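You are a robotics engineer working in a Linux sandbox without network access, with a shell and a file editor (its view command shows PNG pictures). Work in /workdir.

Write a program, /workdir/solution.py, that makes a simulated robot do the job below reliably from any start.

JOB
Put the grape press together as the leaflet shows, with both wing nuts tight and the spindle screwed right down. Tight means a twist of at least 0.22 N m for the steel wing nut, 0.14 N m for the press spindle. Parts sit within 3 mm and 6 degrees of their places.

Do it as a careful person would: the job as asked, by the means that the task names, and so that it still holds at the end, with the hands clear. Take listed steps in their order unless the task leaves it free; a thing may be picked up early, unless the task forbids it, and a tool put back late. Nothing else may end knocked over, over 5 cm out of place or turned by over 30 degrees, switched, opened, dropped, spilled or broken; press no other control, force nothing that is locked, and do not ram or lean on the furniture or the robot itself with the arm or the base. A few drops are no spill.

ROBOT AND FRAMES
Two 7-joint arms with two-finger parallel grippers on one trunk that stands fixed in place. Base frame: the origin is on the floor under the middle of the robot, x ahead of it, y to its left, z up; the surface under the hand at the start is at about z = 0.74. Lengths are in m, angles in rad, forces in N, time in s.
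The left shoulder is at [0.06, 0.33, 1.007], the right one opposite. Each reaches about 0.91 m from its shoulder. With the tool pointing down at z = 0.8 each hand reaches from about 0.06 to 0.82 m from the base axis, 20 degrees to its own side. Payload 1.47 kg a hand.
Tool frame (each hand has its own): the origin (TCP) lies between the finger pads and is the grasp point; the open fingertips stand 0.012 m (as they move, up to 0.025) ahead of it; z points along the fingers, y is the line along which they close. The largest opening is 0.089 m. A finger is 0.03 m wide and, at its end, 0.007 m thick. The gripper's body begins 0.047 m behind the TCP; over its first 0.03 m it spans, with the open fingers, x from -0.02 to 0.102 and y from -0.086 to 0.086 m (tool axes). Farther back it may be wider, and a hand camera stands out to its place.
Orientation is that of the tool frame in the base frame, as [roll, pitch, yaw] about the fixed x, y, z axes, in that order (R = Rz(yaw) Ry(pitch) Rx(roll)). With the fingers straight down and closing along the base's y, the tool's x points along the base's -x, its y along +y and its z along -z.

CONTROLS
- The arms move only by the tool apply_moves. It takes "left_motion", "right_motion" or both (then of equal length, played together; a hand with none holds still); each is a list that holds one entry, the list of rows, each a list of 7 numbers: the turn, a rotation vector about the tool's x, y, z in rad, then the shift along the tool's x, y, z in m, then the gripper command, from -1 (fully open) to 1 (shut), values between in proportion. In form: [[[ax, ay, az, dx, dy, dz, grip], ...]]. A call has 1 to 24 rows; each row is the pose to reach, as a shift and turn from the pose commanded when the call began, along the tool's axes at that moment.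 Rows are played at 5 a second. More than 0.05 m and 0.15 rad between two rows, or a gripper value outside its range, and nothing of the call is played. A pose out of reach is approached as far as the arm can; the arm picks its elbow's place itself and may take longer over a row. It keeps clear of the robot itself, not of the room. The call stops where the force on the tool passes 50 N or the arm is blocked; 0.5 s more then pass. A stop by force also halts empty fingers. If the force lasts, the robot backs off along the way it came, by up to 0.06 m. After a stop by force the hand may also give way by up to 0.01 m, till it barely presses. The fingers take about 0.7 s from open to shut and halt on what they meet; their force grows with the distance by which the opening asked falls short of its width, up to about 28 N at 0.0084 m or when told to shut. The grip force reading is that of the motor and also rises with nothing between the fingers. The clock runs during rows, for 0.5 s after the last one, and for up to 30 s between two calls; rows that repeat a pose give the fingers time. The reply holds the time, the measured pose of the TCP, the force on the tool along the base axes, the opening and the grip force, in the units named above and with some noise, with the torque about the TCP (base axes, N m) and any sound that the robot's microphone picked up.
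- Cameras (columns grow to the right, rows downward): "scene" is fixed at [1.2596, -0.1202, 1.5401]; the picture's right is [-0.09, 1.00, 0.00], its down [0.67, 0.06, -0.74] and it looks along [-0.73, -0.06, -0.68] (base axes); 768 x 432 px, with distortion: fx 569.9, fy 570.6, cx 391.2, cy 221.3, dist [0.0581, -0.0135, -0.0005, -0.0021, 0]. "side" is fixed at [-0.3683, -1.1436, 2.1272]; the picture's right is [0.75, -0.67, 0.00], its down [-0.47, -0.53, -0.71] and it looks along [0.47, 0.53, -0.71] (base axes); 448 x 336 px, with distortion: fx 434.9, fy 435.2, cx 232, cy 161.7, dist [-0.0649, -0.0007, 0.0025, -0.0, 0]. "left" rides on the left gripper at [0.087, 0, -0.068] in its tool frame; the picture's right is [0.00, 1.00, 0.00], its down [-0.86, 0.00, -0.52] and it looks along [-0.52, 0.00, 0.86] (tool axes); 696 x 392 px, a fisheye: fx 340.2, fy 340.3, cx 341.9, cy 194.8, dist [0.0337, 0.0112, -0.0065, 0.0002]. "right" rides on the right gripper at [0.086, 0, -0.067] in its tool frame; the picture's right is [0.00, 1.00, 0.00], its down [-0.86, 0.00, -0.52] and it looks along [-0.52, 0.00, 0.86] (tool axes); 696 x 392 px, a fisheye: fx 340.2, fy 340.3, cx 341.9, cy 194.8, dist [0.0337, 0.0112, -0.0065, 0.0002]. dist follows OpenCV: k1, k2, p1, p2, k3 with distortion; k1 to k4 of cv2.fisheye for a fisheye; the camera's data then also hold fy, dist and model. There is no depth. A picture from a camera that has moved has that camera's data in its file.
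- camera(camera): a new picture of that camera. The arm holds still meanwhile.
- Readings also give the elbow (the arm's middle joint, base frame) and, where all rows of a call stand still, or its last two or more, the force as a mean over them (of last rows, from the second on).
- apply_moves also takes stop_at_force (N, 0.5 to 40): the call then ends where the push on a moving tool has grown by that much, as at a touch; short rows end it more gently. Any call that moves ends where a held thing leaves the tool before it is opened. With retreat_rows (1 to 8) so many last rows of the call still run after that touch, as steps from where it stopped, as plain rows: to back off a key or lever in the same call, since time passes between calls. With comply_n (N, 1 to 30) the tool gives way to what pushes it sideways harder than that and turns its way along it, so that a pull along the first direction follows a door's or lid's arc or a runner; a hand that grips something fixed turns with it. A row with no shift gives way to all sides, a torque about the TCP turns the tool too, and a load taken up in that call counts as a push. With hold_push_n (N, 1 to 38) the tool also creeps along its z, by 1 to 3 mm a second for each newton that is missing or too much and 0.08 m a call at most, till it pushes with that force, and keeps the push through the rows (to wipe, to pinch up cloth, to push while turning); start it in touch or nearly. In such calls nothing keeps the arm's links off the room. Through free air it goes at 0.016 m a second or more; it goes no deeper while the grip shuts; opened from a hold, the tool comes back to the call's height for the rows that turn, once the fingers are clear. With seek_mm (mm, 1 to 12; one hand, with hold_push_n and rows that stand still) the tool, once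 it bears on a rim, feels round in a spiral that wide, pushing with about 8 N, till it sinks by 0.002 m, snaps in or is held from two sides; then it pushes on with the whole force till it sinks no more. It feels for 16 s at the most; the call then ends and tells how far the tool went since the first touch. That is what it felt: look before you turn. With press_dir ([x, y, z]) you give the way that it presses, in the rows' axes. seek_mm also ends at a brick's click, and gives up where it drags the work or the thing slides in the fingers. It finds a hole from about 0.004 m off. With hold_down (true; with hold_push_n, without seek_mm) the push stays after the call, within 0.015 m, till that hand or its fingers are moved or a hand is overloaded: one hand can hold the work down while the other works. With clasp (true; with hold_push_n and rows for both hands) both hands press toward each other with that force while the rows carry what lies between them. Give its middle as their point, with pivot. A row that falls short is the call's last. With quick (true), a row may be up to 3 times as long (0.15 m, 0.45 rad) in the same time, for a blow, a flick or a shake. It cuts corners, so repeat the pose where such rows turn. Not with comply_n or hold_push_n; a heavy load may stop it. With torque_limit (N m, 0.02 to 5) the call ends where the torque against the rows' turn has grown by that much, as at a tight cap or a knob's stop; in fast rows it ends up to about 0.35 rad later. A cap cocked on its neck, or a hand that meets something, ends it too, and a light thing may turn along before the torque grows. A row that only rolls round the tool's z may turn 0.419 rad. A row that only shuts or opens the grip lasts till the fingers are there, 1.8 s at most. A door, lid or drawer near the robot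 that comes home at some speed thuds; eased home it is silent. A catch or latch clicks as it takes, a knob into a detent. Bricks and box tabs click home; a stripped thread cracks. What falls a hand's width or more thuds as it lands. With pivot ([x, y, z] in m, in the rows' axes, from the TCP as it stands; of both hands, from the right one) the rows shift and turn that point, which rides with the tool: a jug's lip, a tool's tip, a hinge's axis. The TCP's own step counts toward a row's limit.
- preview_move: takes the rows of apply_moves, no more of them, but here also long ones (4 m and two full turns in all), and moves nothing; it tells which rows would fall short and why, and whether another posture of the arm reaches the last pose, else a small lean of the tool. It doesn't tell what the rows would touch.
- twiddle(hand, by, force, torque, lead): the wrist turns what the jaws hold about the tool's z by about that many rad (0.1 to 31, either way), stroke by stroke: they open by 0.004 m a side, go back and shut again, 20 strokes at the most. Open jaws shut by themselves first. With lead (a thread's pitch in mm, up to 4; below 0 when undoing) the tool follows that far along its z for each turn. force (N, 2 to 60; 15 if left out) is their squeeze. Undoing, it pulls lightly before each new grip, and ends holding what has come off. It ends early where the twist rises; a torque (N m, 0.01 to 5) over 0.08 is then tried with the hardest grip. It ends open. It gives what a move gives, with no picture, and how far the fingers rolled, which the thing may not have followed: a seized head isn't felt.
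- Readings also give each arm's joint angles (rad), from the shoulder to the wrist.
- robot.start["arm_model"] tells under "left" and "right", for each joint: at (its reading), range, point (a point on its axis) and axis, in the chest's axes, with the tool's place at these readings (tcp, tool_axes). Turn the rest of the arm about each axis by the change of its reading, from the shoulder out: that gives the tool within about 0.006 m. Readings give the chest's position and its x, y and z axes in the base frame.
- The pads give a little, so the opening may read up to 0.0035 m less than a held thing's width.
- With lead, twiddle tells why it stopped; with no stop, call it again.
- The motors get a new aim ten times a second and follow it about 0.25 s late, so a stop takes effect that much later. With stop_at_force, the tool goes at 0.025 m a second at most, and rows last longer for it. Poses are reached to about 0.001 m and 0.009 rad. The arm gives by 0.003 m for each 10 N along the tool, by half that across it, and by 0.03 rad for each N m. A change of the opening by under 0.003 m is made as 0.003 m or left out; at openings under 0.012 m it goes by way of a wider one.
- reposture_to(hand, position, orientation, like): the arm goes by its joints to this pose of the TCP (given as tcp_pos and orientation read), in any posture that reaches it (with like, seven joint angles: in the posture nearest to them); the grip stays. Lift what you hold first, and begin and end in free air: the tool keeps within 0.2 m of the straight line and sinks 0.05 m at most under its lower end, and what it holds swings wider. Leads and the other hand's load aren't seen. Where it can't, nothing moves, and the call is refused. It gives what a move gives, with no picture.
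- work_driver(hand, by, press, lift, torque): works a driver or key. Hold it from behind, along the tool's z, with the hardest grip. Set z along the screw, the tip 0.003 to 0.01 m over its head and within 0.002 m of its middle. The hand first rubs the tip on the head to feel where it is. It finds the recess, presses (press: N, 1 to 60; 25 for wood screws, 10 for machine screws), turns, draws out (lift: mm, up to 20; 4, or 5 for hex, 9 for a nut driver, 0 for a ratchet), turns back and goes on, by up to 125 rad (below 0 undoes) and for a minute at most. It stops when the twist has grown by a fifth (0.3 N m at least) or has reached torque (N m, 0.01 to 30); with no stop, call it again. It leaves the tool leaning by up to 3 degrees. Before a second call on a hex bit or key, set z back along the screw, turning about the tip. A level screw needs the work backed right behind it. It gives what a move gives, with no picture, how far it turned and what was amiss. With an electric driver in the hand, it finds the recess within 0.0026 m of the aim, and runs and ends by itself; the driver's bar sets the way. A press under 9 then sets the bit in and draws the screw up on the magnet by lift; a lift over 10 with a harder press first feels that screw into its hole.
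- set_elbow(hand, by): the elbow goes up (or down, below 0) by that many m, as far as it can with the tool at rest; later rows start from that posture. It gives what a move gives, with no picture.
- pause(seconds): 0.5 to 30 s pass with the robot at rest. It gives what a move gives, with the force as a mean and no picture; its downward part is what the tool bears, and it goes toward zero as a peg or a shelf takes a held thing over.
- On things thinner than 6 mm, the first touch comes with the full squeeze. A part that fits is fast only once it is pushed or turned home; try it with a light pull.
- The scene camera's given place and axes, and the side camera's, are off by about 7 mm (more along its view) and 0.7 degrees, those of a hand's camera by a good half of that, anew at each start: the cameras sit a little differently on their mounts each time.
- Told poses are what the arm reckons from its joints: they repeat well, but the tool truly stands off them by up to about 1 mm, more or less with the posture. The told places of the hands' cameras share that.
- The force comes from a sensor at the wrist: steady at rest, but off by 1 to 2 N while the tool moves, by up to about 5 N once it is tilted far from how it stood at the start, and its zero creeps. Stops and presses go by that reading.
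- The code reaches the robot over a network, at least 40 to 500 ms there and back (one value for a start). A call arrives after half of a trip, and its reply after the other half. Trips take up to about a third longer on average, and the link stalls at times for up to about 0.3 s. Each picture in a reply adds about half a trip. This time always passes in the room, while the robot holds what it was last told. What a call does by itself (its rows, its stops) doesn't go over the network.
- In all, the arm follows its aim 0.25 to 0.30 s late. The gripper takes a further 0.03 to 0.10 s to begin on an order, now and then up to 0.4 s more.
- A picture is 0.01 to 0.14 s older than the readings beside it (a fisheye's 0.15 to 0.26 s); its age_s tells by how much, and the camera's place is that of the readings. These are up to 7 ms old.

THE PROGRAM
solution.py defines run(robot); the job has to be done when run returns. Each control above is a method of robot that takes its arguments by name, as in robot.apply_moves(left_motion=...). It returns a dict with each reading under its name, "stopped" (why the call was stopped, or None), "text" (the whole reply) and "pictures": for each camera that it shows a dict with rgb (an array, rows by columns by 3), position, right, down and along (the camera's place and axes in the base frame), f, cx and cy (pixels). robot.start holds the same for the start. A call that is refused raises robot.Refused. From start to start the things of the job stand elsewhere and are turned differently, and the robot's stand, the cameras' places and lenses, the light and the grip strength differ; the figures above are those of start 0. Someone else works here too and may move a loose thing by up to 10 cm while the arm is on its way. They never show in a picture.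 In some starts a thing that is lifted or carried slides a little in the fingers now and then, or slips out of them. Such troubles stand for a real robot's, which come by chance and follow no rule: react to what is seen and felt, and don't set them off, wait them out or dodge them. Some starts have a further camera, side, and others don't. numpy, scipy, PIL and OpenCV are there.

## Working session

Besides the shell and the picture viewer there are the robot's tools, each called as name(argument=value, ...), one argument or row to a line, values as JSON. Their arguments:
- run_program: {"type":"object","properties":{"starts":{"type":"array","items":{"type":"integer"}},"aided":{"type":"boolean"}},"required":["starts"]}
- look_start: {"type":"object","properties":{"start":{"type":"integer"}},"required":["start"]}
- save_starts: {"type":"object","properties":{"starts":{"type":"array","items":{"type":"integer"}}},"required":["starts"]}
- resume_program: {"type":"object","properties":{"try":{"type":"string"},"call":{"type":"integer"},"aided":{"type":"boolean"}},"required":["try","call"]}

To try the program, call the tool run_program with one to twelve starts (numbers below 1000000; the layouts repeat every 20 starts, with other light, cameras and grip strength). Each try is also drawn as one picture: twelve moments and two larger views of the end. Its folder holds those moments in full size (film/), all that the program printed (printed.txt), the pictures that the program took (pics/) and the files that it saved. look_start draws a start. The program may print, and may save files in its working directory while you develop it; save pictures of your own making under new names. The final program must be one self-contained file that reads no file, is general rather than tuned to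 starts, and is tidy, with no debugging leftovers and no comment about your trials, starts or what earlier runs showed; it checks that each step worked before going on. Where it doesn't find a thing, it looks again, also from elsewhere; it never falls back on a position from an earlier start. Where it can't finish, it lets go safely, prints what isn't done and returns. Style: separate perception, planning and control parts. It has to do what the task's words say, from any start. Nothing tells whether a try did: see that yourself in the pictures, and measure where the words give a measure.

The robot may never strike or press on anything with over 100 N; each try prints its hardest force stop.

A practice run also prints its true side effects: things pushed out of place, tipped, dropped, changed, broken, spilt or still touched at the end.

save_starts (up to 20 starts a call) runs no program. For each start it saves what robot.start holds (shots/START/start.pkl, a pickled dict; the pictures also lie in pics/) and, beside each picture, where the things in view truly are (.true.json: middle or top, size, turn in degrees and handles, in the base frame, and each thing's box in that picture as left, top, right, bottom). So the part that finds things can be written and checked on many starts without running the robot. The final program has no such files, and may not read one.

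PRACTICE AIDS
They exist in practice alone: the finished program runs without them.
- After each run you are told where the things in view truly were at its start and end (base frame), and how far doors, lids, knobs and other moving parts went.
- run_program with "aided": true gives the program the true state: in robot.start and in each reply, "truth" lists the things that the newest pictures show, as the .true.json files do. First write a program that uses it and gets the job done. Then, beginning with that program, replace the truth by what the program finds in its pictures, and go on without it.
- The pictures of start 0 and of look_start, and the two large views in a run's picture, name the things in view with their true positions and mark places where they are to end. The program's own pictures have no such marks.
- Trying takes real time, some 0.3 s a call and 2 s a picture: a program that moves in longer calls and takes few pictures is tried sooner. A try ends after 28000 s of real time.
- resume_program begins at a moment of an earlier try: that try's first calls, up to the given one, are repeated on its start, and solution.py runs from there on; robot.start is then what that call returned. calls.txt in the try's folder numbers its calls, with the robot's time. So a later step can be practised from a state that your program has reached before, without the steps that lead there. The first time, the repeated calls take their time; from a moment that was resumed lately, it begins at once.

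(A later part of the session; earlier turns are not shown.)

View /workdir/runs/002_start3/pics/000_right.png

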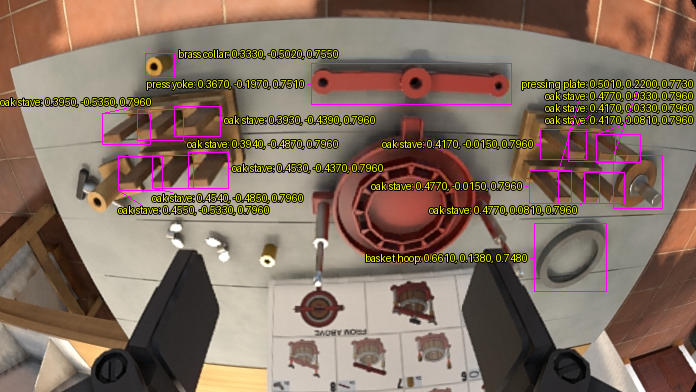

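```bash
cd /workdir; cat > solution.py <<'EOF'
import numpy as np, pickle
from scipy.spatial.transform import Rotation as Rot

def rpy(R): return Rot.from_matrix(R).as_euler('xyz')
def mat(o): return Rot.from_euler('xyz', o).as_matrix()
DOWN = np.diag([-1., 1., -1.])
def Ry(a): return Rot.from_euler('y', a).as_matrix()
def Rz(a): return Rot.from_euler('z', a).as_matrix()

class Arm:
    def __init__(s, robot, h):
        s.r, s.h = robot, h
        s.p = np.array(robot.start[h+'_tcp_pos']); s.R = mat(robot.start[h+'_orientation']); s.g = -1
    def move(s, p, R, **kw):
        p = np.array(p, float)
        d = s.R.T @ (p - s.p); w = Rot.from_matrix(s.R.T @ R).as_rotvec()
        n = max(1, int(np.ceil(max(np.linalg.norm(d)/0.045, np.linalg.norm(w)/0.14))))
        rows = [[*(w*k/n), *(d*k/n), s.g] for k in range(1, n+1)]
        r = s.r.apply_moves(**{s.h+'_motion': [[[float(x) for x in row] for row in rows]]}, **kw)
        s.p, s.R = p, R
        print(r['text']); print(list(r.keys()), list(r['pictures']))
        return r

def run(robot):
    print(dir(robot))
    L, R = Arm(robot, 'left'), Arm(robot, 'right')
    R.move([0.40, -0.45, 1.11], DOWN)
    for p, a in (([0.62, -0.08, 1.02], 0.5), ([0.70, -0.0, 1.02], 0.55), ([0.70, -0.14, 1.02], 0.55), ([0.70, -0.14, 0.94], 0.55), ([0.70, 0.0, 0.94], 0.55)):
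        L.move(p, Ry(-a) @ DOWN)
        r = robot.camera(camera='left')
        print(r['text'])
EOF
```

```text
(no output)
```

run_program(
  starts=[0],
)

```text
start 0: the program ran to its end; ended at 16 s after 11 calls; force stops 0; side effects: none; picture: runs/003_start0/film.png
truly, at the start (base frame, m): oak stave middle [0.385, 0.109, 0.796], turned -86.0 degrees; oak stave middle [0.389, 0.061, 0.796], turned -86.0 degrees; oak stave middle [0.392, 0.013, 0.796], turned -86.0 degrees; oak stave middle [0.445, 0.113, 0.796], turned -86.0 degrees; oak stave middle [0.449, 0.065, 0.796], turned -86.0 degrees; oak stave middle [0.452, 0.017, 0.796], turned -86.0 degrees; oak stave middle [0.495, -0.383, 0.796], turned -103.0 degrees; oak stave middle [0.484, -0.429, 0.796], turned -103.0 degrees; oak stave middle [0.473, -0.476, 0.796], turned -103.0 degrees; oak stave middle [0.554, -0.397, 0.796], turned -103.0 degrees; oak stave middle [0.542, -0.443, 0.796], turned -103.0 degrees; oak stave middle [0.531, -0.49, 0.796], turned -103.0 degrees; pressing plate middle [0.593, 0.241, 0.773], turned 109.0 degrees; basket hoop middle [0.618, 0.059, 0.748], turned -89.0 degrees; press yoke middle [0.391, -0.185, 0.751], turned -91.0 degrees; brass collar middle [0.767, -0.475, 0.755], turned -53.0 degrees
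truly, at the end (base frame, m): oak stave middle [0.385, 0.109, 0.796], turned -86.0 degrees; oak stave middle [0.389, 0.061, 0.796], turned -86.0 degrees; oak stave middle [0.392, 0.013, 0.796], turned -86.0 degrees; oak stave middle [0.445, 0.113, 0.796], turned -86.0 degrees; oak stave middle [0.449, 0.065, 0.796], turned -86.0 degrees; oak stave middle [0.452, 0.017, 0.796], turned -86.0 degrees; oak stave middle [0.495, -0.383, 0.796], turned -103.0 degrees; oak stave middle [0.484, -0.429, 0.796], turned -103.0 degrees; oak stave middle [0.473, -0.476, 0.796], turned -103.0 degrees; oak stave middle [0.554, -0.397, 0.796], turned -103.0 degrees; oak stave middle [0.542, -0.443, 0.796], turned -103.0 degrees; oak stave middle [0.531, -0.49, 0.796], turned -103.0 degrees; pressing plate middle [0.593, 0.241, 0.773], turned 109.0 degrees; basket hoop middle [0.618, 0.059, 0.748], turned -89.0 degrees; press yoke middle [0.391, -0.185, 0.751], turned -91.0 degrees; brass collar middle [0.767, -0.475, 0.755], turned -53.0 degrees
llow a turn about the tool's z of", 'chest position', 'chest axes', 'pictures'] []
taken
time: 12.3
left_tcp_pos: [0.6998, -0.1324, 0.9411]
left_orientation: [-3.14, 0.548, -3.14]
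left_wrist_force: [0.2, 1.9, 0.3]
left_ft_torque: [-0.25, 0.05, -0.15]
left_width: 0.0888
left_grip_force: 0.0
left_joint angles: [0.648, 0.953, 0.129, 0.862, -0.555, 0.96, -2.203]
left_elbow: [0.2702, 0.1619, 1.134]
right_tcp_pos: [0.3999, -0.4498, 1.1098]
right_orientation: [-3.141, 0.0, -3.141]
right_wrist_force: [0.1, -0.2, -0.1]
right_ft_torque: [0.03, 0.02, 0.01]
right_width: 0.0888
right_grip_force: 0.0
right_joint angles: [1.23, -0.967, -0.866, 1.944, -0.714, 1.866, -2.744]
right_elbow: [0.0241, -0.553, 1.2012]
left joints allow a turn about the tool's z of: [0.873, -5.585]
chest position: [-0.0001, 0.0001, 1.007]
chest axes: [[1.0, 0.0, 0.0], [0.0, 1.0, 0.0], [0.0, 0.0, 1.0]]
['stopped', 'text', 'time', 'left_tcp_pos', 'left_orientation', 'left_wrist_force', 'left_ft_torque', 'left_width', 'left_grip_force', 'left_joint angles', 'left_elbow', 'right_tcp_pos', 'right_orientation', 'right_wrist_force', 'right_ft_torque', 'right_width', 'right_grip_force', 'right_joint angles', 'right_elbow', "left joints allow a turn about the tool's z of", 'chest position', 'chest axes', 'pictures'] []
taken
time: 15.1
left_tcp_pos: [0.6998, 0.0069, 0.9392]
left_orientation: [-3.14, 0.548, -3.14]
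left_wrist_force: [0.1, 2.2, 0.2]
left_ft_torque: [-0.28, 0.02, -0.17]
left_width: 0.0888
left_grip_force: 0.2
left_joint angles: [0.405, 0.576, 0.143, 1.51, -0.574, 0.646, -2.243]
left_elbow: [0.2441, 0.243, 1.225]
right_tcp_pos: [0.3999, -0.45, 1.1098]
right_orientation: [-3.141, 0.0, -3.141]
right_wrist_force: [0.1, -0.2, -0.2]
right_ft_torque: [0.03, 0.01, 0.0]
right_width: 0.0888
right_grip_force: 0.1
right_joint angles: [1.23, -0.967, -0.866, 1.944, -0.714, 1.866, -2.744]
right_elbow: [0.0241, -0.553, 1.2012]
left joints allow a turn about the tool's z of: [0.873, -6.109]
chest position: [-0.0001, 0.0001, 1.007]
chest axes: [[1.0, 0.0, 0.0], [0.0, 1.0, 0.0], [0.0, 0.0, 1.0]]
['stopped', 'text', 'time', 'left_tcp_pos', 'left_orientation', 'left_wrist_force', 'left_ft_torque', 'left_width', 'left_grip_force', 'left_joint angles', 'left_elbow', 'right_tcp_pos', 'right_orientation', 'right_wrist_force', 'right_ft_torque', 'right_width', 'right_grip_force', 'right_joint angles', 'right_elbow', "left joints allow a turn about the tool's z of", 'chest position', 'chest axes', 'pictures'] []
taken
```

```bash
cd /workdir; ls -R runs/003_start0; cat runs/003_start0/calls.txt; head -c 2500 runs/003_start0/printed.txt; grep tcp_pos runs/003_start0/printed.txt | grep left
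```

```text
runs/003_start0:
calls.txt
film
film.png
pics
printed.txt
solution.py

runs/003_start0/film:
00_0s.png
01_0s.png
02_7s.png
03_7s.png
04_7s.png
05_7s.png
06_12s.png
07_12s.png
08_12s.png
09_12s.png
10_16s.png
11_16s.png

runs/003_start0/pics:
000_left.json
000_left.png
000_right.json
000_right.png
000_scene.json
000_scene.png
000_side.json
000_side.png
003_left.json
003_left.png
006_left.json
006_left.png
008_left.json
008_left.png
011_left.json
011_left.png
013_left.json
013_left.png
1 1.5 s apply_moves
2 4.3 s apply_moves
3 4.6 s camera
4 7.0 s apply_moves
5 7.2 s camera
6 9.8 s apply_moves
7 10.1 s camera
8 12.3 s apply_moves
9 12.6 s camera
10 15.1 s apply_moves
11 15.4 s camera
['Refused', '__class__', '__delattr__', '__dict__', '__dir__', '__doc__', '__eq__', '__firstlineno__', '__format__', '__ge__', '__getattr__', '__getattribute__', '__getstate__', '__gt__', '__hash__', '__init__', '__init_subclass__', '__le__', '__lt__', '__module__', '__ne__', '__new__', '__reduce__', '__reduce_ex__', '__repr__', '__setattr__', '__sizeof__', '__static_attributes__', '__str__', '__subclasshook__', '__weakref__', '_answer', '_n', 'start']
time: 1.5
left_tcp_pos: [0.4534, 0.0934, 1.005]
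left_orientation: [-3.142, 0.0, 3.141]
left_wrist_force: [-0.4, 0.0, -0.4]
left_ft_torque: [-0.01, -0.05, 0.0]
left_width: 0.0888
left_grip_force: 0.0
left_joint angles: [0.496, -0.058, 0.045, 1.997, 0.002, 1.203, -2.602]
left_elbow: [0.0899, 0.3111, 1.3029]
right_tcp_pos: [0.3994, -0.4499, 1.1099]
right_orientation: [3.138, 0.0, 3.141]
right_wrist_force: [0.1, 0.3, 0.3]
right_ft_torque: [-0.04, 0.01, 0.0]
right_width: 0.0888
right_grip_force: 0.0
right_joint angles: [1.23, -0.97, -0.864, 1.944, -0.714, 1.866, -2.745]
right_elbow: [0.0229, -0.5531, 1.2011]
right joints allow a turn about the tool's z of: [6.283, -0.873]
chest position: [-0.0002, 0.0001, 1.007]
chest axes: [[1.0, 0.0, 0.0001], [0.0, 1.0, 0.0], [-0.0001, 0.0, 1.0]]
['stopped', 'text', 'time', 'left_tcp_pos', 'left_orientation', 'left_wrist_force', 'left_ft_torque', 'left_width', 'left_grip_force', 'left_joint angles', 'left_elbow', 'right_tcp_pos', 'right_orientation', 'right_wrist_force', 'right_ft_torque', 'right_width', 'right_grip_force', 'right_joint angles', 'right_elbow', "right joints allow a turn about the tool's z of", 'chest position', 'chest axes', 'pictures'] []
time: 4.3
left_tcp_pos: [0.6205, -0.0785, 1.02]
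left_orientation: [-3.14, 0.497, -3.138]
left_wrist_force: [0.3, 1.6, 0.2]
left_ft_torque: [-0.21, 0.06, -0.11]
left_width: 0.0888
left_grip_force: 0.0
left_joint angles: [0.661, 0.482, 0.072, 1.391, -0.445, 0.93, -2.211]
left_elbow: [0.2011, 0.2152, 1.2431]
right_tcp_pos: [0.3995, -0.4502, 1.1098]
right_orientation: [-3.141, 0.0, -3.141]
right_wrist_force: [0.0, 0.0, -0.1]
right_ft_torque: [-0.01, 0.0, -0.01]
right_width: 0.0888
right_grip_force: 0.1
right_joint angles: [1.23, -0.969, -0.864, 1.944, -0.714, 1.866, -2.744]
right_elbow: [0.0229, -0.5531, 1.2011]
left joints allow a turn about the tool's z of: [0.873, -5.934]
chest position: [-0.0001, 0.0001, 1.007]
chest axes: [[1.0, 0.0, 0.0], [0.0, 1.0, 0.0], [0.0, 0.0, 1.0]]
['stopped', 'text', 'time', 'left_tcp_pos', 'left_orleft_tcp_pos: [0.4534, 0.0934, 1.005]
['stopped', 'text', 'time', 'left_tcp_pos', 'left_orientation', 'left_wrist_force', 'left_ft_torque', 'left_width', 'left_grip_force', 'left_joint angles', 'left_elbow', 'right_tcp_pos', 'right_orientation', 'right_wrist_force', 'right_ft_torque', 'right_width', 'right_grip_force', 'right_joint angles', 'right_elbow', "right joints allow a turn about the tool's z of", 'chest position', 'chest axes', 'pictures'] []
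left_tcp_pos: [0.6205, -0.0785, 1.02]
['stopped', 'text', 'time', 'left_tcp_pos', 'left_orientation', 'left_wrist_force', 'left_ft_torque', 'left_width', 'left_grip_force', 'left_joint angles', 'left_elbow', 'right_tcp_pos', 'right_orientation', 'right_wrist_force', 'right_ft_torque', 'right_width', 'right_grip_force', 'right_joint angles', 'right_elbow', "left joints allow a turn about the tool's z of", 'chest position', 'chest axes', 'pictures'] []
left_tcp_pos: [0.6995, -0.0003, 1.0199]
['stopped', 'text', 'time', 'left_tcp_pos', 'left_orientation', 'left_wrist_force', 'left_ft_torque', 'left_width', 'left_grip_force', 'left_joint angles', 'left_elbow', 'right_tcp_pos', 'right_orientation', 'right_wrist_force', 'right_ft_torque', 'right_width', 'right_grip_force', 'right_joint angles', 'right_elbow', "left joints allow a turn about the tool's z of", 'chest position', 'chest axes', 'pictures'] []
left_tcp_pos: [0.7002, -0.1309, 1.021]
['stopped', 'text', 'time', 'left_tcp_pos', 'left_orientation', 'left_wrist_force', 'left_ft_torque', 'left_width', 'left_grip_force', 'left_joint angles', 'left_elbow', 'left hand out of reach, approached as far as the arm can', 'right_tcp_pos', 'right_orientation', 'right_wrist_force', 'right_ft_torque', 'right_width', 'right_grip_force', 'right_joint angles', 'right_elbow', "left joints allow a turn about the tool's z of", 'chest position', 'chest axes', 'pictures'] []
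left_tcp_pos: [0.6998, -0.1324, 0.9411]
['stopped', 'text', 'time', 'left_tcp_pos', 'left_orientation', 'left_wrist_force', 'left_ft_torque', 'left_width', 'left_grip_force', 'left_joint angles', 'left_elbow', 'right_tcp_pos', 'right_orientation', 'right_wrist_force', 'right_ft_torque', 'right_width', 'right_grip_force', 'right_joint angles', 'right_elbow', "left joints allow a turn about the tool's z of", 'chest position', 'chest axes', 'pictures'] []
left_tcp_pos: [0.6998, 0.0069, 0.9392]
['stopped', 'text', 'time', 'left_tcp_pos', 'left_orientation', 'left_wrist_force', 'left_ft_torque', 'left_width', 'left_grip_force', 'left_joint angles', 'left_elbow', 'right_tcp_pos', 'right_orientation', 'right_wrist_force', 'right_ft_torque', 'right_width', 'right_grip_force', 'right_joint angles', 'right_elbow', "left joints allow a turn about the tool's z of", 'chest position', 'chest axes', 'pictures'] []
```

```bash
cd /workdir; python3 -c "
from PIL import Image
W=Image.new('RGB',(696*2,392*3))
for i,n in enumerate(['003','006','008','011','013']):
    W.paste(Image.open(f'runs/003_start0/pics/{n}_left.png').rotate(180),((i%2)*696,(i//2)*392))
W.save('v/leaf.png')
"
```

```text
(no output)
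```

View /workdir/v/leaf.png

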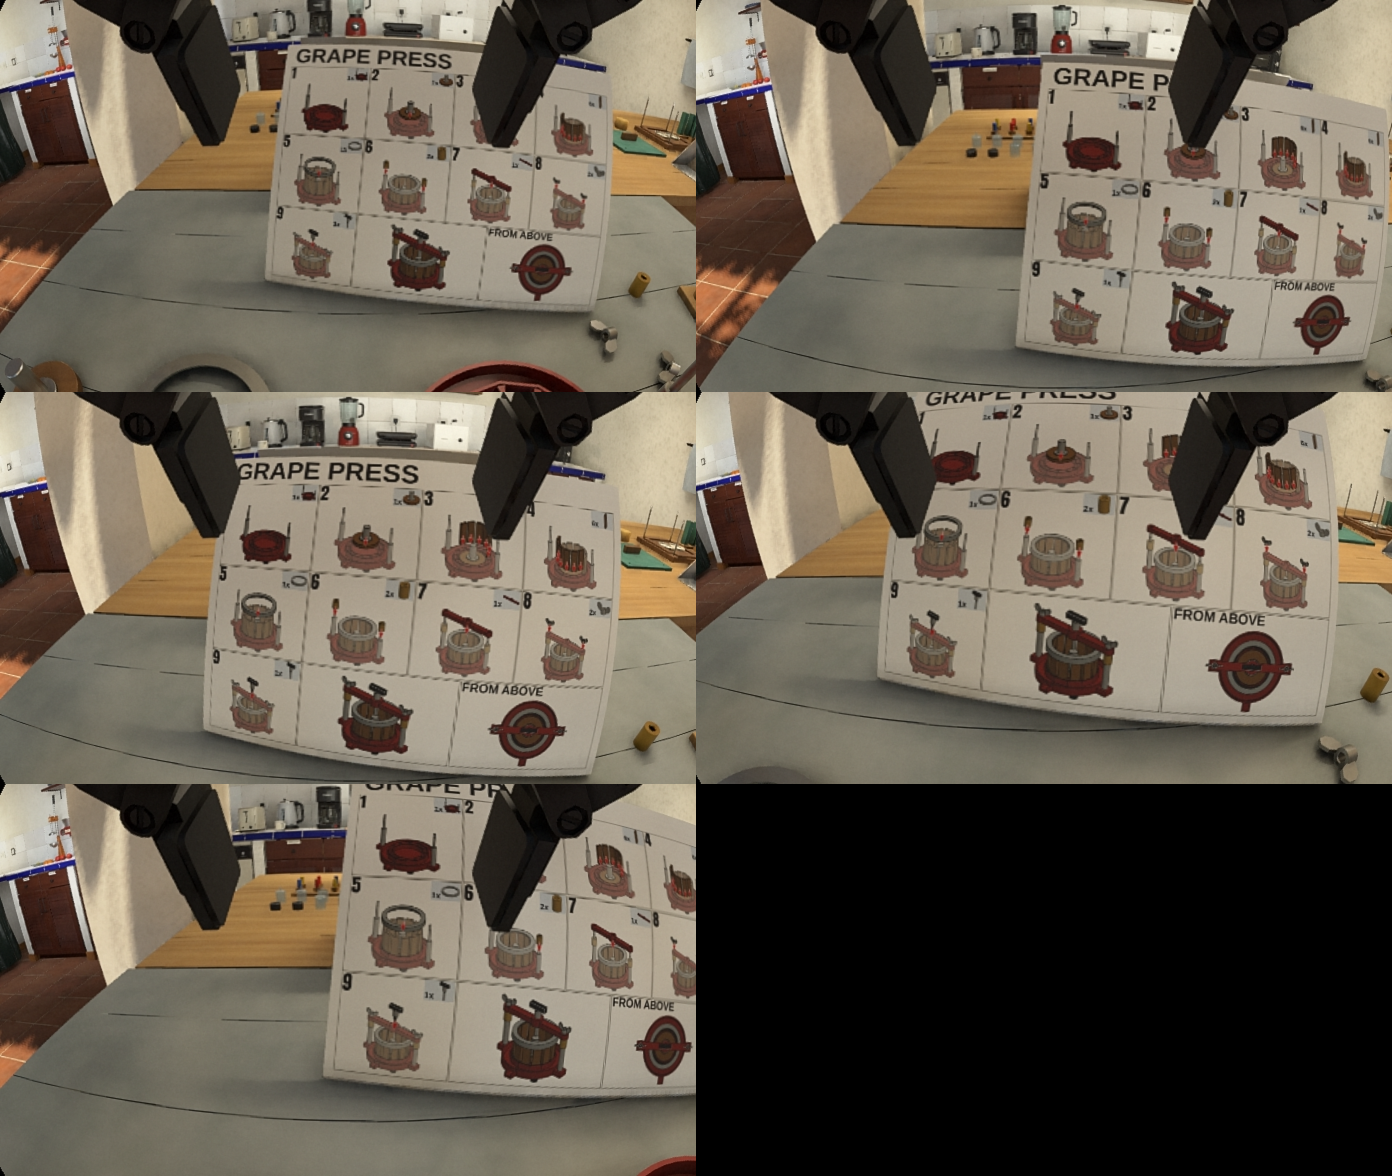

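```bash
cd /workdir; cat > lib.py <<'EOF'
import numpy as np, json, cv2, glob, pickle
from PIL import Image, ImageDraw
class Cam:
    def __init__(s, d, rgb=None):
        s.d=d; s.rgb=rgb if rgb is not None else d.get('rgb')
        s.p=np.array(d['position'],float); R=np.array([d['right'],d['down'],d['along']],float).T
        u,_,vt=np.linalg.svd(R); s.R=u@vt
        s.f=np.array([d['f'],d.get('fy',d['f'])]); s.c=np.array([d['cx'],d['cy']]); s.k=np.array(d['dist'],float); s.fish=d.get('model')=='fisheye'
    def project(s,P):
        P=np.asarray(P,float); q=(P-s.p)@s.R
        if s.fish:
            r=np.hypot(q[...,0],q[...,1])+1e-12; t=np.arctan2(r,q[...,2]); t2=t*t
            td=t*(1+t2*(s.k[0]+t2*(s.k[1]+t2*(s.k[2]+t2*s.k[3]))))
            return q[...,:2]*(td/r)[...,None]*s.f+s.c
        x,y=q[...,0]/q[...,2],q[...,1]/q[...,2]; r2=x*x+y*y; k1,k2,p1,p2,k3=s.k
        g=1+r2*(k1+r2*(k2+r2*k3))
        return np.stack([x*g+2*p1*x*y+p2*(r2+2*x*x),y*g+p1*(r2+2*y*y)+2*p2*x*y],-1)*s.f+s.c
    def ray(s,uv):
        m=(np.asarray(uv,float)-s.c)/s.f
        if s.fish:
            td=np.linalg.norm(m,axis=-1)+1e-12; t=td.copy()
            for _ in range(12):
                t2=t*t; t=td/(1+t2*(s.k[0]+t2*(s.k[1]+t2*(s.k[2]+t2*s.k[3]))))
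            q=np.concatenate([m*(np.sin(t)/td)[...,None],np.cos(t)[...,None]],-1)
        else:
            n=cv2.undistortPoints(m.reshape(-1,1,2),np.eye(3),s.k).reshape(m.shape)
            q=np.concatenate([n,np.ones(n.shape[:-1]+(1,))],-1); q/=np.linalg.norm(q,axis=-1,keepdims=True)
        return q@s.R.T
    def onz(s,uv,z):
        r=s.ray(uv); return s.p+r*((z-s.p[2])/r[...,2])[...,None]
def load(path):
    path=path.replace('.png','').replace('.json','')
    return Cam(json.load(open(path+'.json')),np.array(Image.open(path+'.png').convert('RGB')))
def tri(obs):
    A=np.zeros((3,3));b=np.zeros(3)
    for c,uv in obs:
        r=c.ray(uv); M=np.eye(3)-np.outer(r,r); A+=M; b+=M@c.p
    P=np.linalg.solve(A,b)
    return P,[np.round(c.project(P)-uv,1) for c,uv in obs]
def ortho(c,O,ex,ey,w,h,res):
    u,v=np.meshgrid(np.arange(int(w/res))*res,np.arange(int(h/res))*res)
    P=np.asarray(O)+u[...,None]*np.asarray(ex)+v[...,None]*np.asarray(ey)
    m=c.project(P).astype(np.float32)
    return cv2.remap(c.rgb,m[...,0],m[...,1],cv2.INTER_CUBIC)
def sheet(ims,cols,path):
    ims=[Image.fromarray(i) if isinstance(i,np.ndarray) else i for i in ims]
    w=max(i.width for i in ims);h=max(i.height for i in ims)
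    W=Image.new('RGB',(w*cols,h*((len(ims)+cols-1)//cols)))
    for k,i in enumerate(ims): W.paste(i,((k%cols)*w,(k//cols)*h))
    W.save(path)
EOF
python3 -c "
from lib import *
C={n:load(f'runs/003_start0/pics/{n}_left') for n in ['003','006','008','011','013']}
f=lambda x,y,i:(695-(x-(i%2)*696),391-(y-(i//2)*392))
print('BL',tri([(C['003'],f(266,279,0)),(C['006'],f(1017,346,1)),(C['008'],f(204,729,2)),(C['011'],f(878,678,3)),(C['013'],f(323,1076,4))]))
print('BR',tri([(C['003'],f(594,311,0)),(C['006'],f(1366,359,1)),(C['008'],f(589,774,2)),(C['011'],f(1322,722,3))]))
print('TL',tri([(C['003'],f(289,44,0)),(C['006'],f(1042,62,1))]))
print('TR',tri([(C['003'],f(605,66,0)),(C['006'],f(1386,110,1)),(C['008'],f(617,485,2))]))
"
```

```text
BL (array([0.81551467, 0.03229391, 0.73890273]), [array([ 1.3, -0.1]), array([0.3, 0.6]), array([-0.3, -1. ]), array([-0.5, -0.2]), array([-1.1,  0.9])])
BR (array([ 0.738572  , -0.37679209,  0.74156883]), [array([1.6, 0.4]), array([-0.1,  1. ]), array([-1.7, -0.5]), array([-0.2, -1.4])])
TL (array([0.98048169, 0.00733247, 0.99896915]), [array([ 0. , -0.5]), array([-0. ,  0.6])])
TR (array([ 0.86470324, -0.37956097,  1.00480788]), [array([-0.8, -5.3]), array([-1.6,  3.5]), array([2.8, 2.4])])
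```

```bash
cd /workdir; python3 -c "
from lib import *
S,R,L=[load(f'shots/0/pics/000_{n}') for n in ('scene','right','left')]
print('postR top',tri([(S,(320,222)),(R,(336,265))]))
print('postL top',tri([(S,(450,223)),(R,(512,261)),(L,(122,298))]))
print('base',S.onz((387,283),0.755))
print('stand',S.onz((140,345),0.745),'spindle',S.onz((115,330),0.75),S.onz((158,316),0.745))
print('nuts',S.onz((245,310),0.75),S.onz((275,342),0.75),'collar',S.onz((163,275),0.755),S.onz((198,372),0.755))
"
cat > explore_lib.py <<'EOF'
import numpy as np, pickle
from scipy.spatial.transform import Rotation as Rot

def rpy(R): return Rot.from_matrix(R).as_euler('xyz')
def mat(o): return Rot.from_euler('xyz', o).as_matrix()
DOWN = np.diag([-1., 1., -1.])
def Rx(a): return Rot.from_euler('x', a).as_matrix()
def Ry(a): return Rot.from_euler('y', a).as_matrix()
def Rz(a): return Rot.from_euler('z', a).as_matrix()
CAMP = np.array([0.087, 0, -0.068]); CAMA = np.array([-0.517, 0, 0.856])

class Arm:
    def __init__(s, robot, h):
        s.r, s.h = robot, h
        s.p = np.array(robot.start[h+'_tcp_pos']); s.R = mat(robot.start[h+'_orientation']); s.g = -1
    def move(s, p, R=None, g=None, hold=0, step=0.045, **kw):
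        p = np.array(p, float)
        if R is None: R = s.R
        if g is not None: s.g = g
        while True:
            d = s.R.T @ (p - s.p); w = Rot.from_matrix(s.R.T @ R).as_rotvec()
            n = max(1, int(np.ceil(max(np.linalg.norm(d)/step, np.linalg.norm(w)/0.14))))
            m = min(n, 24 - hold)
            rows = [[*(w*k/n), *(d*k/n), s.g] for k in range(1, m+1)]
            rows += [rows[-1]]*hold
            r = s.r.apply_moves(**{s.h+'_motion': [[[float(x) for x in row] for row in rows]]}, **kw)
            s.p, s.R = s.p + s.R @ d*m/n, s.R @ Rot.from_rotvec(w*m/n).as_matrix()
            if m == n or r['stopped']: break
        extra = [k for k in r if k not in s.r.start and 'joints allow' not in k]
        pm = np.array(r[s.h+'_tcp_pos']); Rm = mat(r[s.h+'_orientation'])
        print(s.h, 't', r['time'], 'p', pm, 'err', ((pm-s.p)*1000).round(1), Rot.from_matrix(s.R.T@Rm).as_rotvec().round(3), 'F', r[s.h+'_wrist_force'], 'w', r[s.h+'_width'], r['stopped'], [(k, r[k]) for k in extra])
        if r['stopped'] or np.linalg.norm(pm-s.p) > 0.004: s.p, s.R = pm, Rm
        s.last = r
        return r
    def look(s, target, dist, yaw, tilt, tag=''):
        """tilt: of the camera's view from the vertical; yaw: heading of the view."""
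        R = Rz(yaw) @ Ry(-(tilt - 0.543)) @ DOWN
        p = np.array(target) - dist*(R @ CAMA) - R @ CAMP
        return p, R
    def snap(s, tag=''):
        r = s.r.camera(camera=s.h)
        print('SNAP', tag, s.h, r['time'], r['pictures'][s.h]['position'])
        return r
EOF
cat explore_lib.py > solution.py; cat >> solution.py <<'EOF'
def run(robot):
    L, R = Arm(robot, 'left'), Arm(robot, 'right')
    L.move([0.40, 0.35, 1.05], DOWN)
    BL, BR, TL = np.array([0.8155,0.032,0.74]), np.array([0.7386,-0.377,0.74]), np.array([0.98,0.007,1.0])
    ex = BR-BL; ey = TL-BL; ey -= ex*(ex@ey)/(ex@ex); n = np.cross(ey, ex); n /= np.linalg.norm(n)
    yaw = np.arctan2(n[1], n[0]); tilt = np.arccos(-n[2]); print(n, yaw, tilt)
    R.move([0.6,-0.2,1.05], DOWN)
    for v, us in ((0.78,(0.14,0.38,0.62,0.86)),(0.5,(0.86,0.62,0.38,0.14)),(0.26,(0.14,0.45,0.8))):
        for u in us:
            R.move(*R.look(BL+ex*u+ey*(v+0.05), 0.16, yaw, tilt), hold=2); R.snap('leaf')
    R.move([0.65,-0.3,1.0], DOWN)
    def tour(A, t, views, tag):
        for dist, yaw, tilt in views:
            p, Rm = A.look(t, dist, yaw, tilt)
            A.move([A.p[0], A.p[1], max(A.p[2], 0.95)])
            A.move([p[0], p[1], max(p[2], 0.95)], Rm)
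            A.move(p, Rm, hold=2); A.snap(tag)
    base = [0.545, -0.19, 0.76]
    tour(R, base, [(0.28,0,0.0),(0.20,0,0.0),(0.20,0,0.54),(0.28,0,0.8),(0.28,1.57,0.54),(0.28,1.57,0.0),(0.28,2.6,0.54),(0.28,-0.7,0.54)], 'base')
    tour(R, [0.55,-0.295,0.85], [(0.17,0,0.54),(0.17,0,0.9),(0.17,1.3,0.9),(0.17,0,0.1)], 'post')
    tour(R, [0.39,-0.185,0.75], [(0.2,0,0.0),(0.2,1.57,0.3),(0.2,3.0,0.5),(0.17,0,0.3)], 'yoke')
    tour(R, [0.513,-0.436,0.80], [(0.22,0,0.0),(0.22,0,0.54),(0.22,1.3,0.54),(0.22,-0.3,0.9)], 'rack')
    tour(R, [0.68,-0.395,0.75], [(0.16,0,0.2),(0.16,0,0.54),(0.16,1.2,0.54),(0.17,-0.7,0.7)], 'nuts')
    tour(R, [0.72,-0.57,0.76], [(0.2,0,0.2),(0.2,0,0.54),(0.2,0.8,0.54),(0.2,-0.7,0.54),(0.2,-0.5,0.9)], 'spindle')
    R.move([0.4,-0.45,1.05], DOWN)
    tour(L, [0.618,0.059,0.75], [(0.2,0,0.0),(0.18,0,0.54),(0.2,-1.2,0.54),(0.25,0,1.0)], 'hoop')
    tour(L, [0.593,0.241,0.77], [(0.18,0,0.0),(0.18,0,0.54),(0.18,-1.2,0.54),(0.2,0,1.0)], 'plate')
EOF
```

```text
postR top (array([ 0.57790782, -0.30106468,  0.90039256]), [array([-1.6, -0.1]), array([ 2.3, -0.4])])
postL top (array([ 0.57193171, -0.09255826,  0.90774235]), [array([-5. ,  0.7]), array([ 5.3, -1.7]), array([3. , 2.4])])
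base [ 0.57416819 -0.1882015   0.755     ]
stand [ 0.7338834  -0.58185842  0.745     ] spindle [ 0.71129773 -0.63230109  0.75      ] [ 0.67367935 -0.57611554  0.745     ]
nuts [ 0.65272595 -0.42936433  0.75      ] [ 0.71414973 -0.36148666  0.75      ] collar [ 0.58942976 -0.59783725  0.755     ] [ 0.78241693 -0.46595329  0.755     ]
```

```bash
cd /workdir; python3 - <<'EOF'
s=open('solution.py').read()
s=s.replace("max(A.p[2], 0.95)","max(A.p[2], 0.96)").replace("max(p[2], 0.95)","max(p[2], 0.96)")
s=s.replace("[0.545, -0.19, 0.76]","[0.565, -0.19, 0.76]").replace("(0.20,0,0.0),(0.20,0,0.54)","(0.25,0,0.15),(0.24,0,0.54)")
s=s.replace("[0.55,-0.295,0.85]","[0.565,-0.297,0.87]")
s=s.replace("[0.68,-0.395,0.75], [(0.16,0,0.2),(0.16,0,0.54),(0.16,1.2,0.54),(0.17,-0.7,0.7)]","[0.68,-0.41,0.75], [(0.17,0,0.25),(0.18,0,0.54),(0.17,1.2,0.54),(0.17,0.7,0.7)]")
s=s.replace("[0.72,-0.57,0.76]","[0.70,-0.59,0.76]")
open('solution.py','w').write(s)
EOF
```

```text
(no output)
```

run_program(
  starts=[0],
)

```text
start 0: the program crashed; ended at 7 s after 4 calls; force stops 0; side effects: none; picture: runs/004_start0/film.png
truly, at the start (base frame, m): oak stave middle [0.385, 0.109, 0.796], turned -86.0 degrees; oak stave middle [0.389, 0.061, 0.796], turned -86.0 degrees; oak stave middle [0.392, 0.013, 0.796], turned -86.0 degrees; oak stave middle [0.445, 0.113, 0.796], turned -86.0 degrees; oak stave middle [0.449, 0.065, 0.796], turned -86.0 degrees; oak stave middle [0.452, 0.017, 0.796], turned -86.0 degrees; oak stave middle [0.495, -0.383, 0.796], turned -103.0 degrees; oak stave middle [0.484, -0.429, 0.796], turned -103.0 degrees; oak stave middle [0.473, -0.476, 0.796], turned -103.0 degrees; oak stave middle [0.554, -0.397, 0.796], turned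 -103.0 degrees; oak stave middle [0.542, -0.443, 0.796], turned -103.0 degrees; oak stave middle [0.531, -0.49, 0.796], turned -103.0 degrees; pressing plate middle [0.593, 0.241, 0.773], turned 109.0 degrees; basket hoop middle [0.618, 0.059, 0.748], turned -89.0 degrees; press yoke middle [0.391, -0.185, 0.751], turned -91.0 degrees; brass collar middle [0.767, -0.475, 0.755], turned -53.0 degrees
truly, at the end (base frame, m): oak stave middle [0.385, 0.109, 0.796], turned -86.0 degrees; oak stave middle [0.389, 0.061, 0.796], turned -86.0 degrees; oak stave middle [0.392, 0.013, 0.796], turned -86.0 degrees; oak stave middle [0.445, 0.113, 0.796], turned -86.0 degrees; oak stave middle [0.449, 0.065, 0.796], turned -86.0 degrees; oak stave middle [0.452, 0.017, 0.796], turned -86.0 degrees; oak stave middle [0.495, -0.383, 0.796], turned -103.0 degrees; oak stave middle [0.484, -0.429, 0.796], turned -103.0 degrees; oak stave middle [0.473, -0.476, 0.796], turned -103.0 degrees; oak stave middle [0.554, -0.397, 0.796], turned -103.0 degrees; oak stave middle [0.542, -0.443, 0.796], turned -103.0 degrees; oak stave middle [0.531, -0.49, 0.796], turned -103.0 degrees; pressing plate middle [0.593, 0.241, 0.773], turned 109.0 degrees; basket hoop middle [0.618, 0.059, 0.748], turned -89.0 degrees; press yoke middle [0.391, -0.185, 0.751], turned -91.0 degrees; brass collar middle [0.767, -0.475, 0.755], turned -53.0 degrees
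left t 2.7 p [0.4004 0.3498 1.0502] err [ 0.4 -0.2  0.2] [-0.    -0.     0.001] F [0.1, -0.3, 0.0] w 0.0888 None []
[ 0.82793077 -0.15566718 -0.53879343] -0.18584981719491328 1.0017921097427718
right t 4.7 p [ 0.5996 -0.1997  1.05  ] err [-0.4  0.3  0. ] [ 0.001  0.002 -0.   ] F [0.4, 0.3, 0.1] w 0.0888 None []
right t 6.9 p [ 0.7368 -0.1333  1.0362] err [-177.3  -87.5   16.7] [-0.023  0.259 -0.101] F [0.0, -0.2, 0.0] w 0.0888 None [('right hand out of reach, approached as far as the arm can', 'row 4 (row 4: joint 1 at its end (1 is at the shoulder); short by 0.023 m and 0.035 rad)')]
Traceback (most recent call last):
  File "solution.py", line 53, in run
    R.move(*R.look(BL+ex*u+ey*(v+0.05), 0.16, yaw, tilt), hold=2); R.snap('leaf')
                                                                   ~~~~~~^^^^^^^^
  File "solution.py", line 42, in snap
    print('SNAP', tag, s.h, r['time'], r['pictures'][s.h]['position'])
                            ~^^^^^^^^
KeyError: 'time'
```

```bash
cd /workdir; python3 - <<'EOF'
for f in ('solution.py','explore_lib.py'):
    s=open(f).read()
    s=s.replace("s.h, r['time'], r['pictures']","s.h, r['pictures']")
    s=s.replace("""    def look(s, target, dist, yaw, tilt, tag=''):""","""    def look(s, target, dist, yaw, tilt, flip=False):""")
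    s=s.replace("""        p = np.array(target) - dist""","""        if flip: R = Rz(yaw) @ Ry(-(tilt + 0.543)) @ DOWN @ Rz(np.pi)
        p = np.array(target) - dist""")
    s=s.replace("""    R.move([0.6,-0.2,1.05], DOWN)
""","""    R.move([0.6,-0.2,1.05], DOWN@Rz(1.6)); R.move([0.6,-0.2,1.05], DOWN@Rz(3.1)); R.move([0.75,-0.2,1.05], Ry(-1.3)@DOWN@Rz(3.1))
""")
    s=s.replace("ey*(v+0.05), 0.16, yaw, tilt)","ey*(v), 0.17, yaw, tilt-0.1*(0.8-v)/0.3-0.1, True)")
    s=s.replace("((0.78,(0.14,0.38,0.62,0.86)),(0.5,(0.86,0.62,0.38,0.14)),(0.26,(0.14,0.45,0.8)))","((0.74,(0.14,0.38,0.62,0.86)),(0.46,(0.86,0.62,0.38,0.14)))")
    s=s.replace("""    R.move([0.65,-0.3,1.0], DOWN)
""","""    R.move([0.7,-0.2,1.05]); R.move([0.6,-0.2,1.05], DOWN@Rz(3.1)); R.move([0.6,-0.2,1.05], DOWN@Rz(1.6)); R.move([0.65,-0.2,1.0], DOWN)
    for u in (0.14,0.45,0.8):
        R.move(*R.look(BL+ex*u+ey*0.26, 0.16, yaw, tilt-0.15), hold=2); R.snap('leaf')
    R.move([0.68,-0.3,1.0], DOWN)
""")
    open(f,'w').write(s)
EOF
tail -35 solution.py | head -16
```

```text
        return p, R
    def snap(s, tag=''):
        r = s.r.camera(camera=s.h)
        print('SNAP', tag, s.h, r['pictures'][s.h]['position'])
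        return r
def run(robot):
    L, R = Arm(robot, 'left'), Arm(robot, 'right')
    L.move([0.40, 0.35, 1.05], DOWN)
    BL, BR, TL = np.array([0.8155,0.032,0.74]), np.array([0.7386,-0.377,0.74]), np.array([0.98,0.007,1.0])
    ex = BR-BL; ey = TL-BL; ey -= ex*(ex@ey)/(ex@ex); n = np.cross(ey, ex); n /= np.linalg.norm(n)
    yaw = np.arctan2(n[1], n[0]); tilt = np.arccos(-n[2]); print(n, yaw, tilt)
    R.move([0.6,-0.2,1.05], DOWN@Rz(1.6)); R.move([0.6,-0.2,1.05], DOWN@Rz(3.1)); R.move([0.75,-0.2,1.05], Ry(-1.3)@DOWN@Rz(3.1))
    for v, us in ((0.74,(0.14,0.38,0.62,0.86)),(0.46,(0.86,0.62,0.38,0.14))):
        for u in us:
            R.move(*R.look(BL+ex*u+ey*(v), 0.17, yaw, tilt-0.1*(0.8-v)/0.3-0.1, True), hold=2); R.snap('leaf')
    R.move([0.7,-0.2,1.05]); R.move([0.6,-0.2,1.05], DOWN@Rz(3.1)); R.move([0.6,-0.2,1.05], DOWN@Rz(1.6)); R.move([0.65,-0.2,1.0], DOWN)
```

```bash
cd /workdir; python3 - <<'EOF'
s=open('solution.py').read()
s=s.replace("((0.74,(0.14,0.38,0.62,0.86)),(0.46,(0.86,0.62,0.38,0.14)))","((0.74,(0.14,0.38,0.62,0.86)),)")
s=s.replace("""    for u in (0.14,0.45,0.8):
        R.move(*R.look(BL+ex*u+ey*0.26, 0.16, yaw, tilt-0.15), hold=2); R.snap('leaf')
""","""    for v,u in ((0.48,0.86),(0.48,0.62),(0.48,0.38),(0.48,0.16),(0.24,0.14),(0.24,0.45),(0.24,0.8)):
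        R.move(*R.look(BL+ex*u+ey*v, 0.16, yaw, tilt-0.05), hold=2); R.snap('leaf')
""")
open('solution.py','w').write(s)
EOF
```

```text
(no output)
```

run_program(
  starts=[0],
)

```text
start 0: the program ran to its end; ended at 244 s after 180 calls; force stops 0; side effects: none; picture: runs/005_start0/film.png
truly, at the start (base frame, m): oak stave middle [0.385, 0.109, 0.796], turned -86.0 degrees; oak stave middle [0.389, 0.061, 0.796], turned -86.0 degrees; oak stave middle [0.392, 0.013, 0.796], turned -86.0 degrees; oak stave middle [0.445, 0.113, 0.796], turned -86.0 degrees; oak stave middle [0.449, 0.065, 0.796], turned -86.0 degrees; oak stave middle [0.452, 0.017, 0.796], turned -86.0 degrees; oak stave middle [0.495, -0.383, 0.796], turned -103.0 degrees; oak stave middle [0.484, -0.429, 0.796], turned -103.0 degrees; oak stave middle [0.473, -0.476, 0.796], turned -103.0 degrees; oak stave middle [0.554, -0.397, 0.796], turned -103.0 degrees; oak stave middle [0.542, -0.443, 0.796], turned -103.0 degrees; oak stave middle [0.531, -0.49, 0.796], turned -103.0 degrees; pressing plate middle [0.593, 0.241, 0.773], turned 109.0 degrees; basket hoop middle [0.618, 0.059, 0.748], turned -89.0 degrees; press yoke middle [0.391, -0.185, 0.751], turned -91.0 degrees; brass collar middle [0.767, -0.475, 0.755], turned -53.0 degrees
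truly, at the end (base frame, m): oak stave middle [0.385, 0.109, 0.796], turned -86.0 degrees; oak stave middle [0.389, 0.061, 0.796], turned -86.0 degrees; oak stave middle [0.392, 0.013, 0.796], turned -86.0 degrees; oak stave middle [0.445, 0.113, 0.796], turned -86.0 degrees; oak stave middle [0.449, 0.065, 0.796], turned -86.0 degrees; oak stave middle [0.452, 0.017, 0.796], turned -86.0 degrees; oak stave middle [0.495, -0.383, 0.796], turned -103.0 degrees; oak stave middle [0.484, -0.429, 0.796], turned -103.0 degrees; oak stave middle [0.473, -0.476, 0.796], turned -103.0 degrees; oak stave middle [0.554, -0.397, 0.796], turned -103.0 degrees; oak stave middle [0.542, -0.443, 0.796], turned -103.0 degrees; oak stave middle [0.531, -0.49, 0.796], turned -103.0 degrees; pressing plate middle [0.593, 0.241, 0.773], turned 109.0 degrees; basket hoop middle [0.618, 0.059, 0.748], turned -89.0 degrees; press yoke middle [0.391, -0.185, 0.751], turned -91.0 degrees; brass collar middle [0.767, -0.475, 0.755], turned -53.0 degrees
08] F [0.0, 1.9, -0.2] w 0.0888 None [('stops so far', 3)]
left t 223.3 p [0.6223 0.2255 0.9614] err [-10.  -15.5   1.4] [-0.002 -0.082 -0.001] F [-0.6, -1.9, 0.5] w 0.0888 None [('left hand out of reach, approached as far as the arm can', 'row 8 (row 8: the arm is stretched; short by 0.019 m and 0.087 rad)'), ('stops so far', 3)]
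left t 225.1 p [0.6327 0.2408 0.8461] err [ 0.4 -0.2 -0.7] [-0.002 -0.002  0.006] F [-0.4, -2.1, 0.9] w 0.0888 None [('left_mean force', [-0.28, -1.83, 0.35]), ('right_mean force', [0.21, -0.04, 0.17]), ('stops so far', 3)]
SNAP plate left [0.5938 0.2408 0.949 ]
left t 226.8 p [0.6304 0.2409 0.8655] err [ -1.9  -0.1 -94.5] [-0.001 -0.002  0.004] F [-0.5, -1.9, 0.6] w 0.0888 None [('left hand out of reach, approached as far as the arm can', 'row 1 (row 1: the arm is stretched; short by 0.019 m and 0.0 rad)'), ('stops so far', 3)]
left t 228.9 p [0.5871 0.2402 0.9609] err [-0.1 -0.8  0.9] [-0.006  0.    -0.002] F [-0.2, -0.4, -0.6] w 0.0888 None [('stops so far', 3)]
left t 230.7 p [0.5872 0.2404 0.8561] err [ 0.  -0.6  0. ] [-0.006  0.002 -0.   ] F [0.0, -0.5, -0.1] w 0.0888 None [('left_mean force', [0.18, -0.54, -0.59]), ('right_mean force', [0.2, -0.08, 0.15]), ('stops so far', 3)]
SNAP plate left [0.5013 0.2393 0.9249]
left t 232.6 p [0.5863 0.2402 0.9604] err [-0.9 -0.8  0.4] [-0.006  0.002 -0.   ] F [0.0, -0.2, -0.5] w 0.0888 None [('stops so far', 3)]
left t 235.0 p [0.5894 0.2443 0.9605] err [-1.5 -2.1  0.5] [-0.     0.001 -0.348] F [-0.1, -0.4, -0.5] w 0.0888 None [('left hand out of reach, approached as far as the arm can', 'row 7 (row 7: joint 7 at its end (1 is at the shoulder); short by 0.0 m and 0.087 rad)'), ('stops so far', 3)]
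left t 236.8 p [0.5897 0.2447 0.8562] err [-1.2 -1.7  0.1] [-0.     0.001 -0.348] F [-0.3, -0.7, -0.4] w 0.0888 None [('left_mean force', [-0.08, -0.72, -0.81]), ('right_mean force', [0.25, -0.17, -0.04]), ('stops so far', 3)]
SNAP plate left [0.5331 0.309  0.9245]
left t 238.6 p [0.5896 0.2447 0.9606] err [-1.3 -1.7  0.6] [-0.     0.001 -0.35 ] F [0.4, -0.3, -0.5] w 0.0888 None [('stops so far', 3)]
left t 241.4 p [0.5364 0.2189 0.9599] err [  3.7 -22.1  -0.1] [-0.155 -0.    -0.318] F [0.4, 1.3, -0.6] w 0.0888 None [('stops so far', 3)]
left t 243.2 p [0.5332 0.2418 0.8561] err [0.5 0.8 0.7] [-0.002  0.    -0.   ] F [0.4, 1.4, -0.2] w 0.0888 None [('left_mean force', [0.39, 0.94, -0.52]), ('right_mean force', [0.13, -0.17, 0.16]), ('stops so far', 3)]
SNAP plate left [0.4262 0.2413 0.8789]
```

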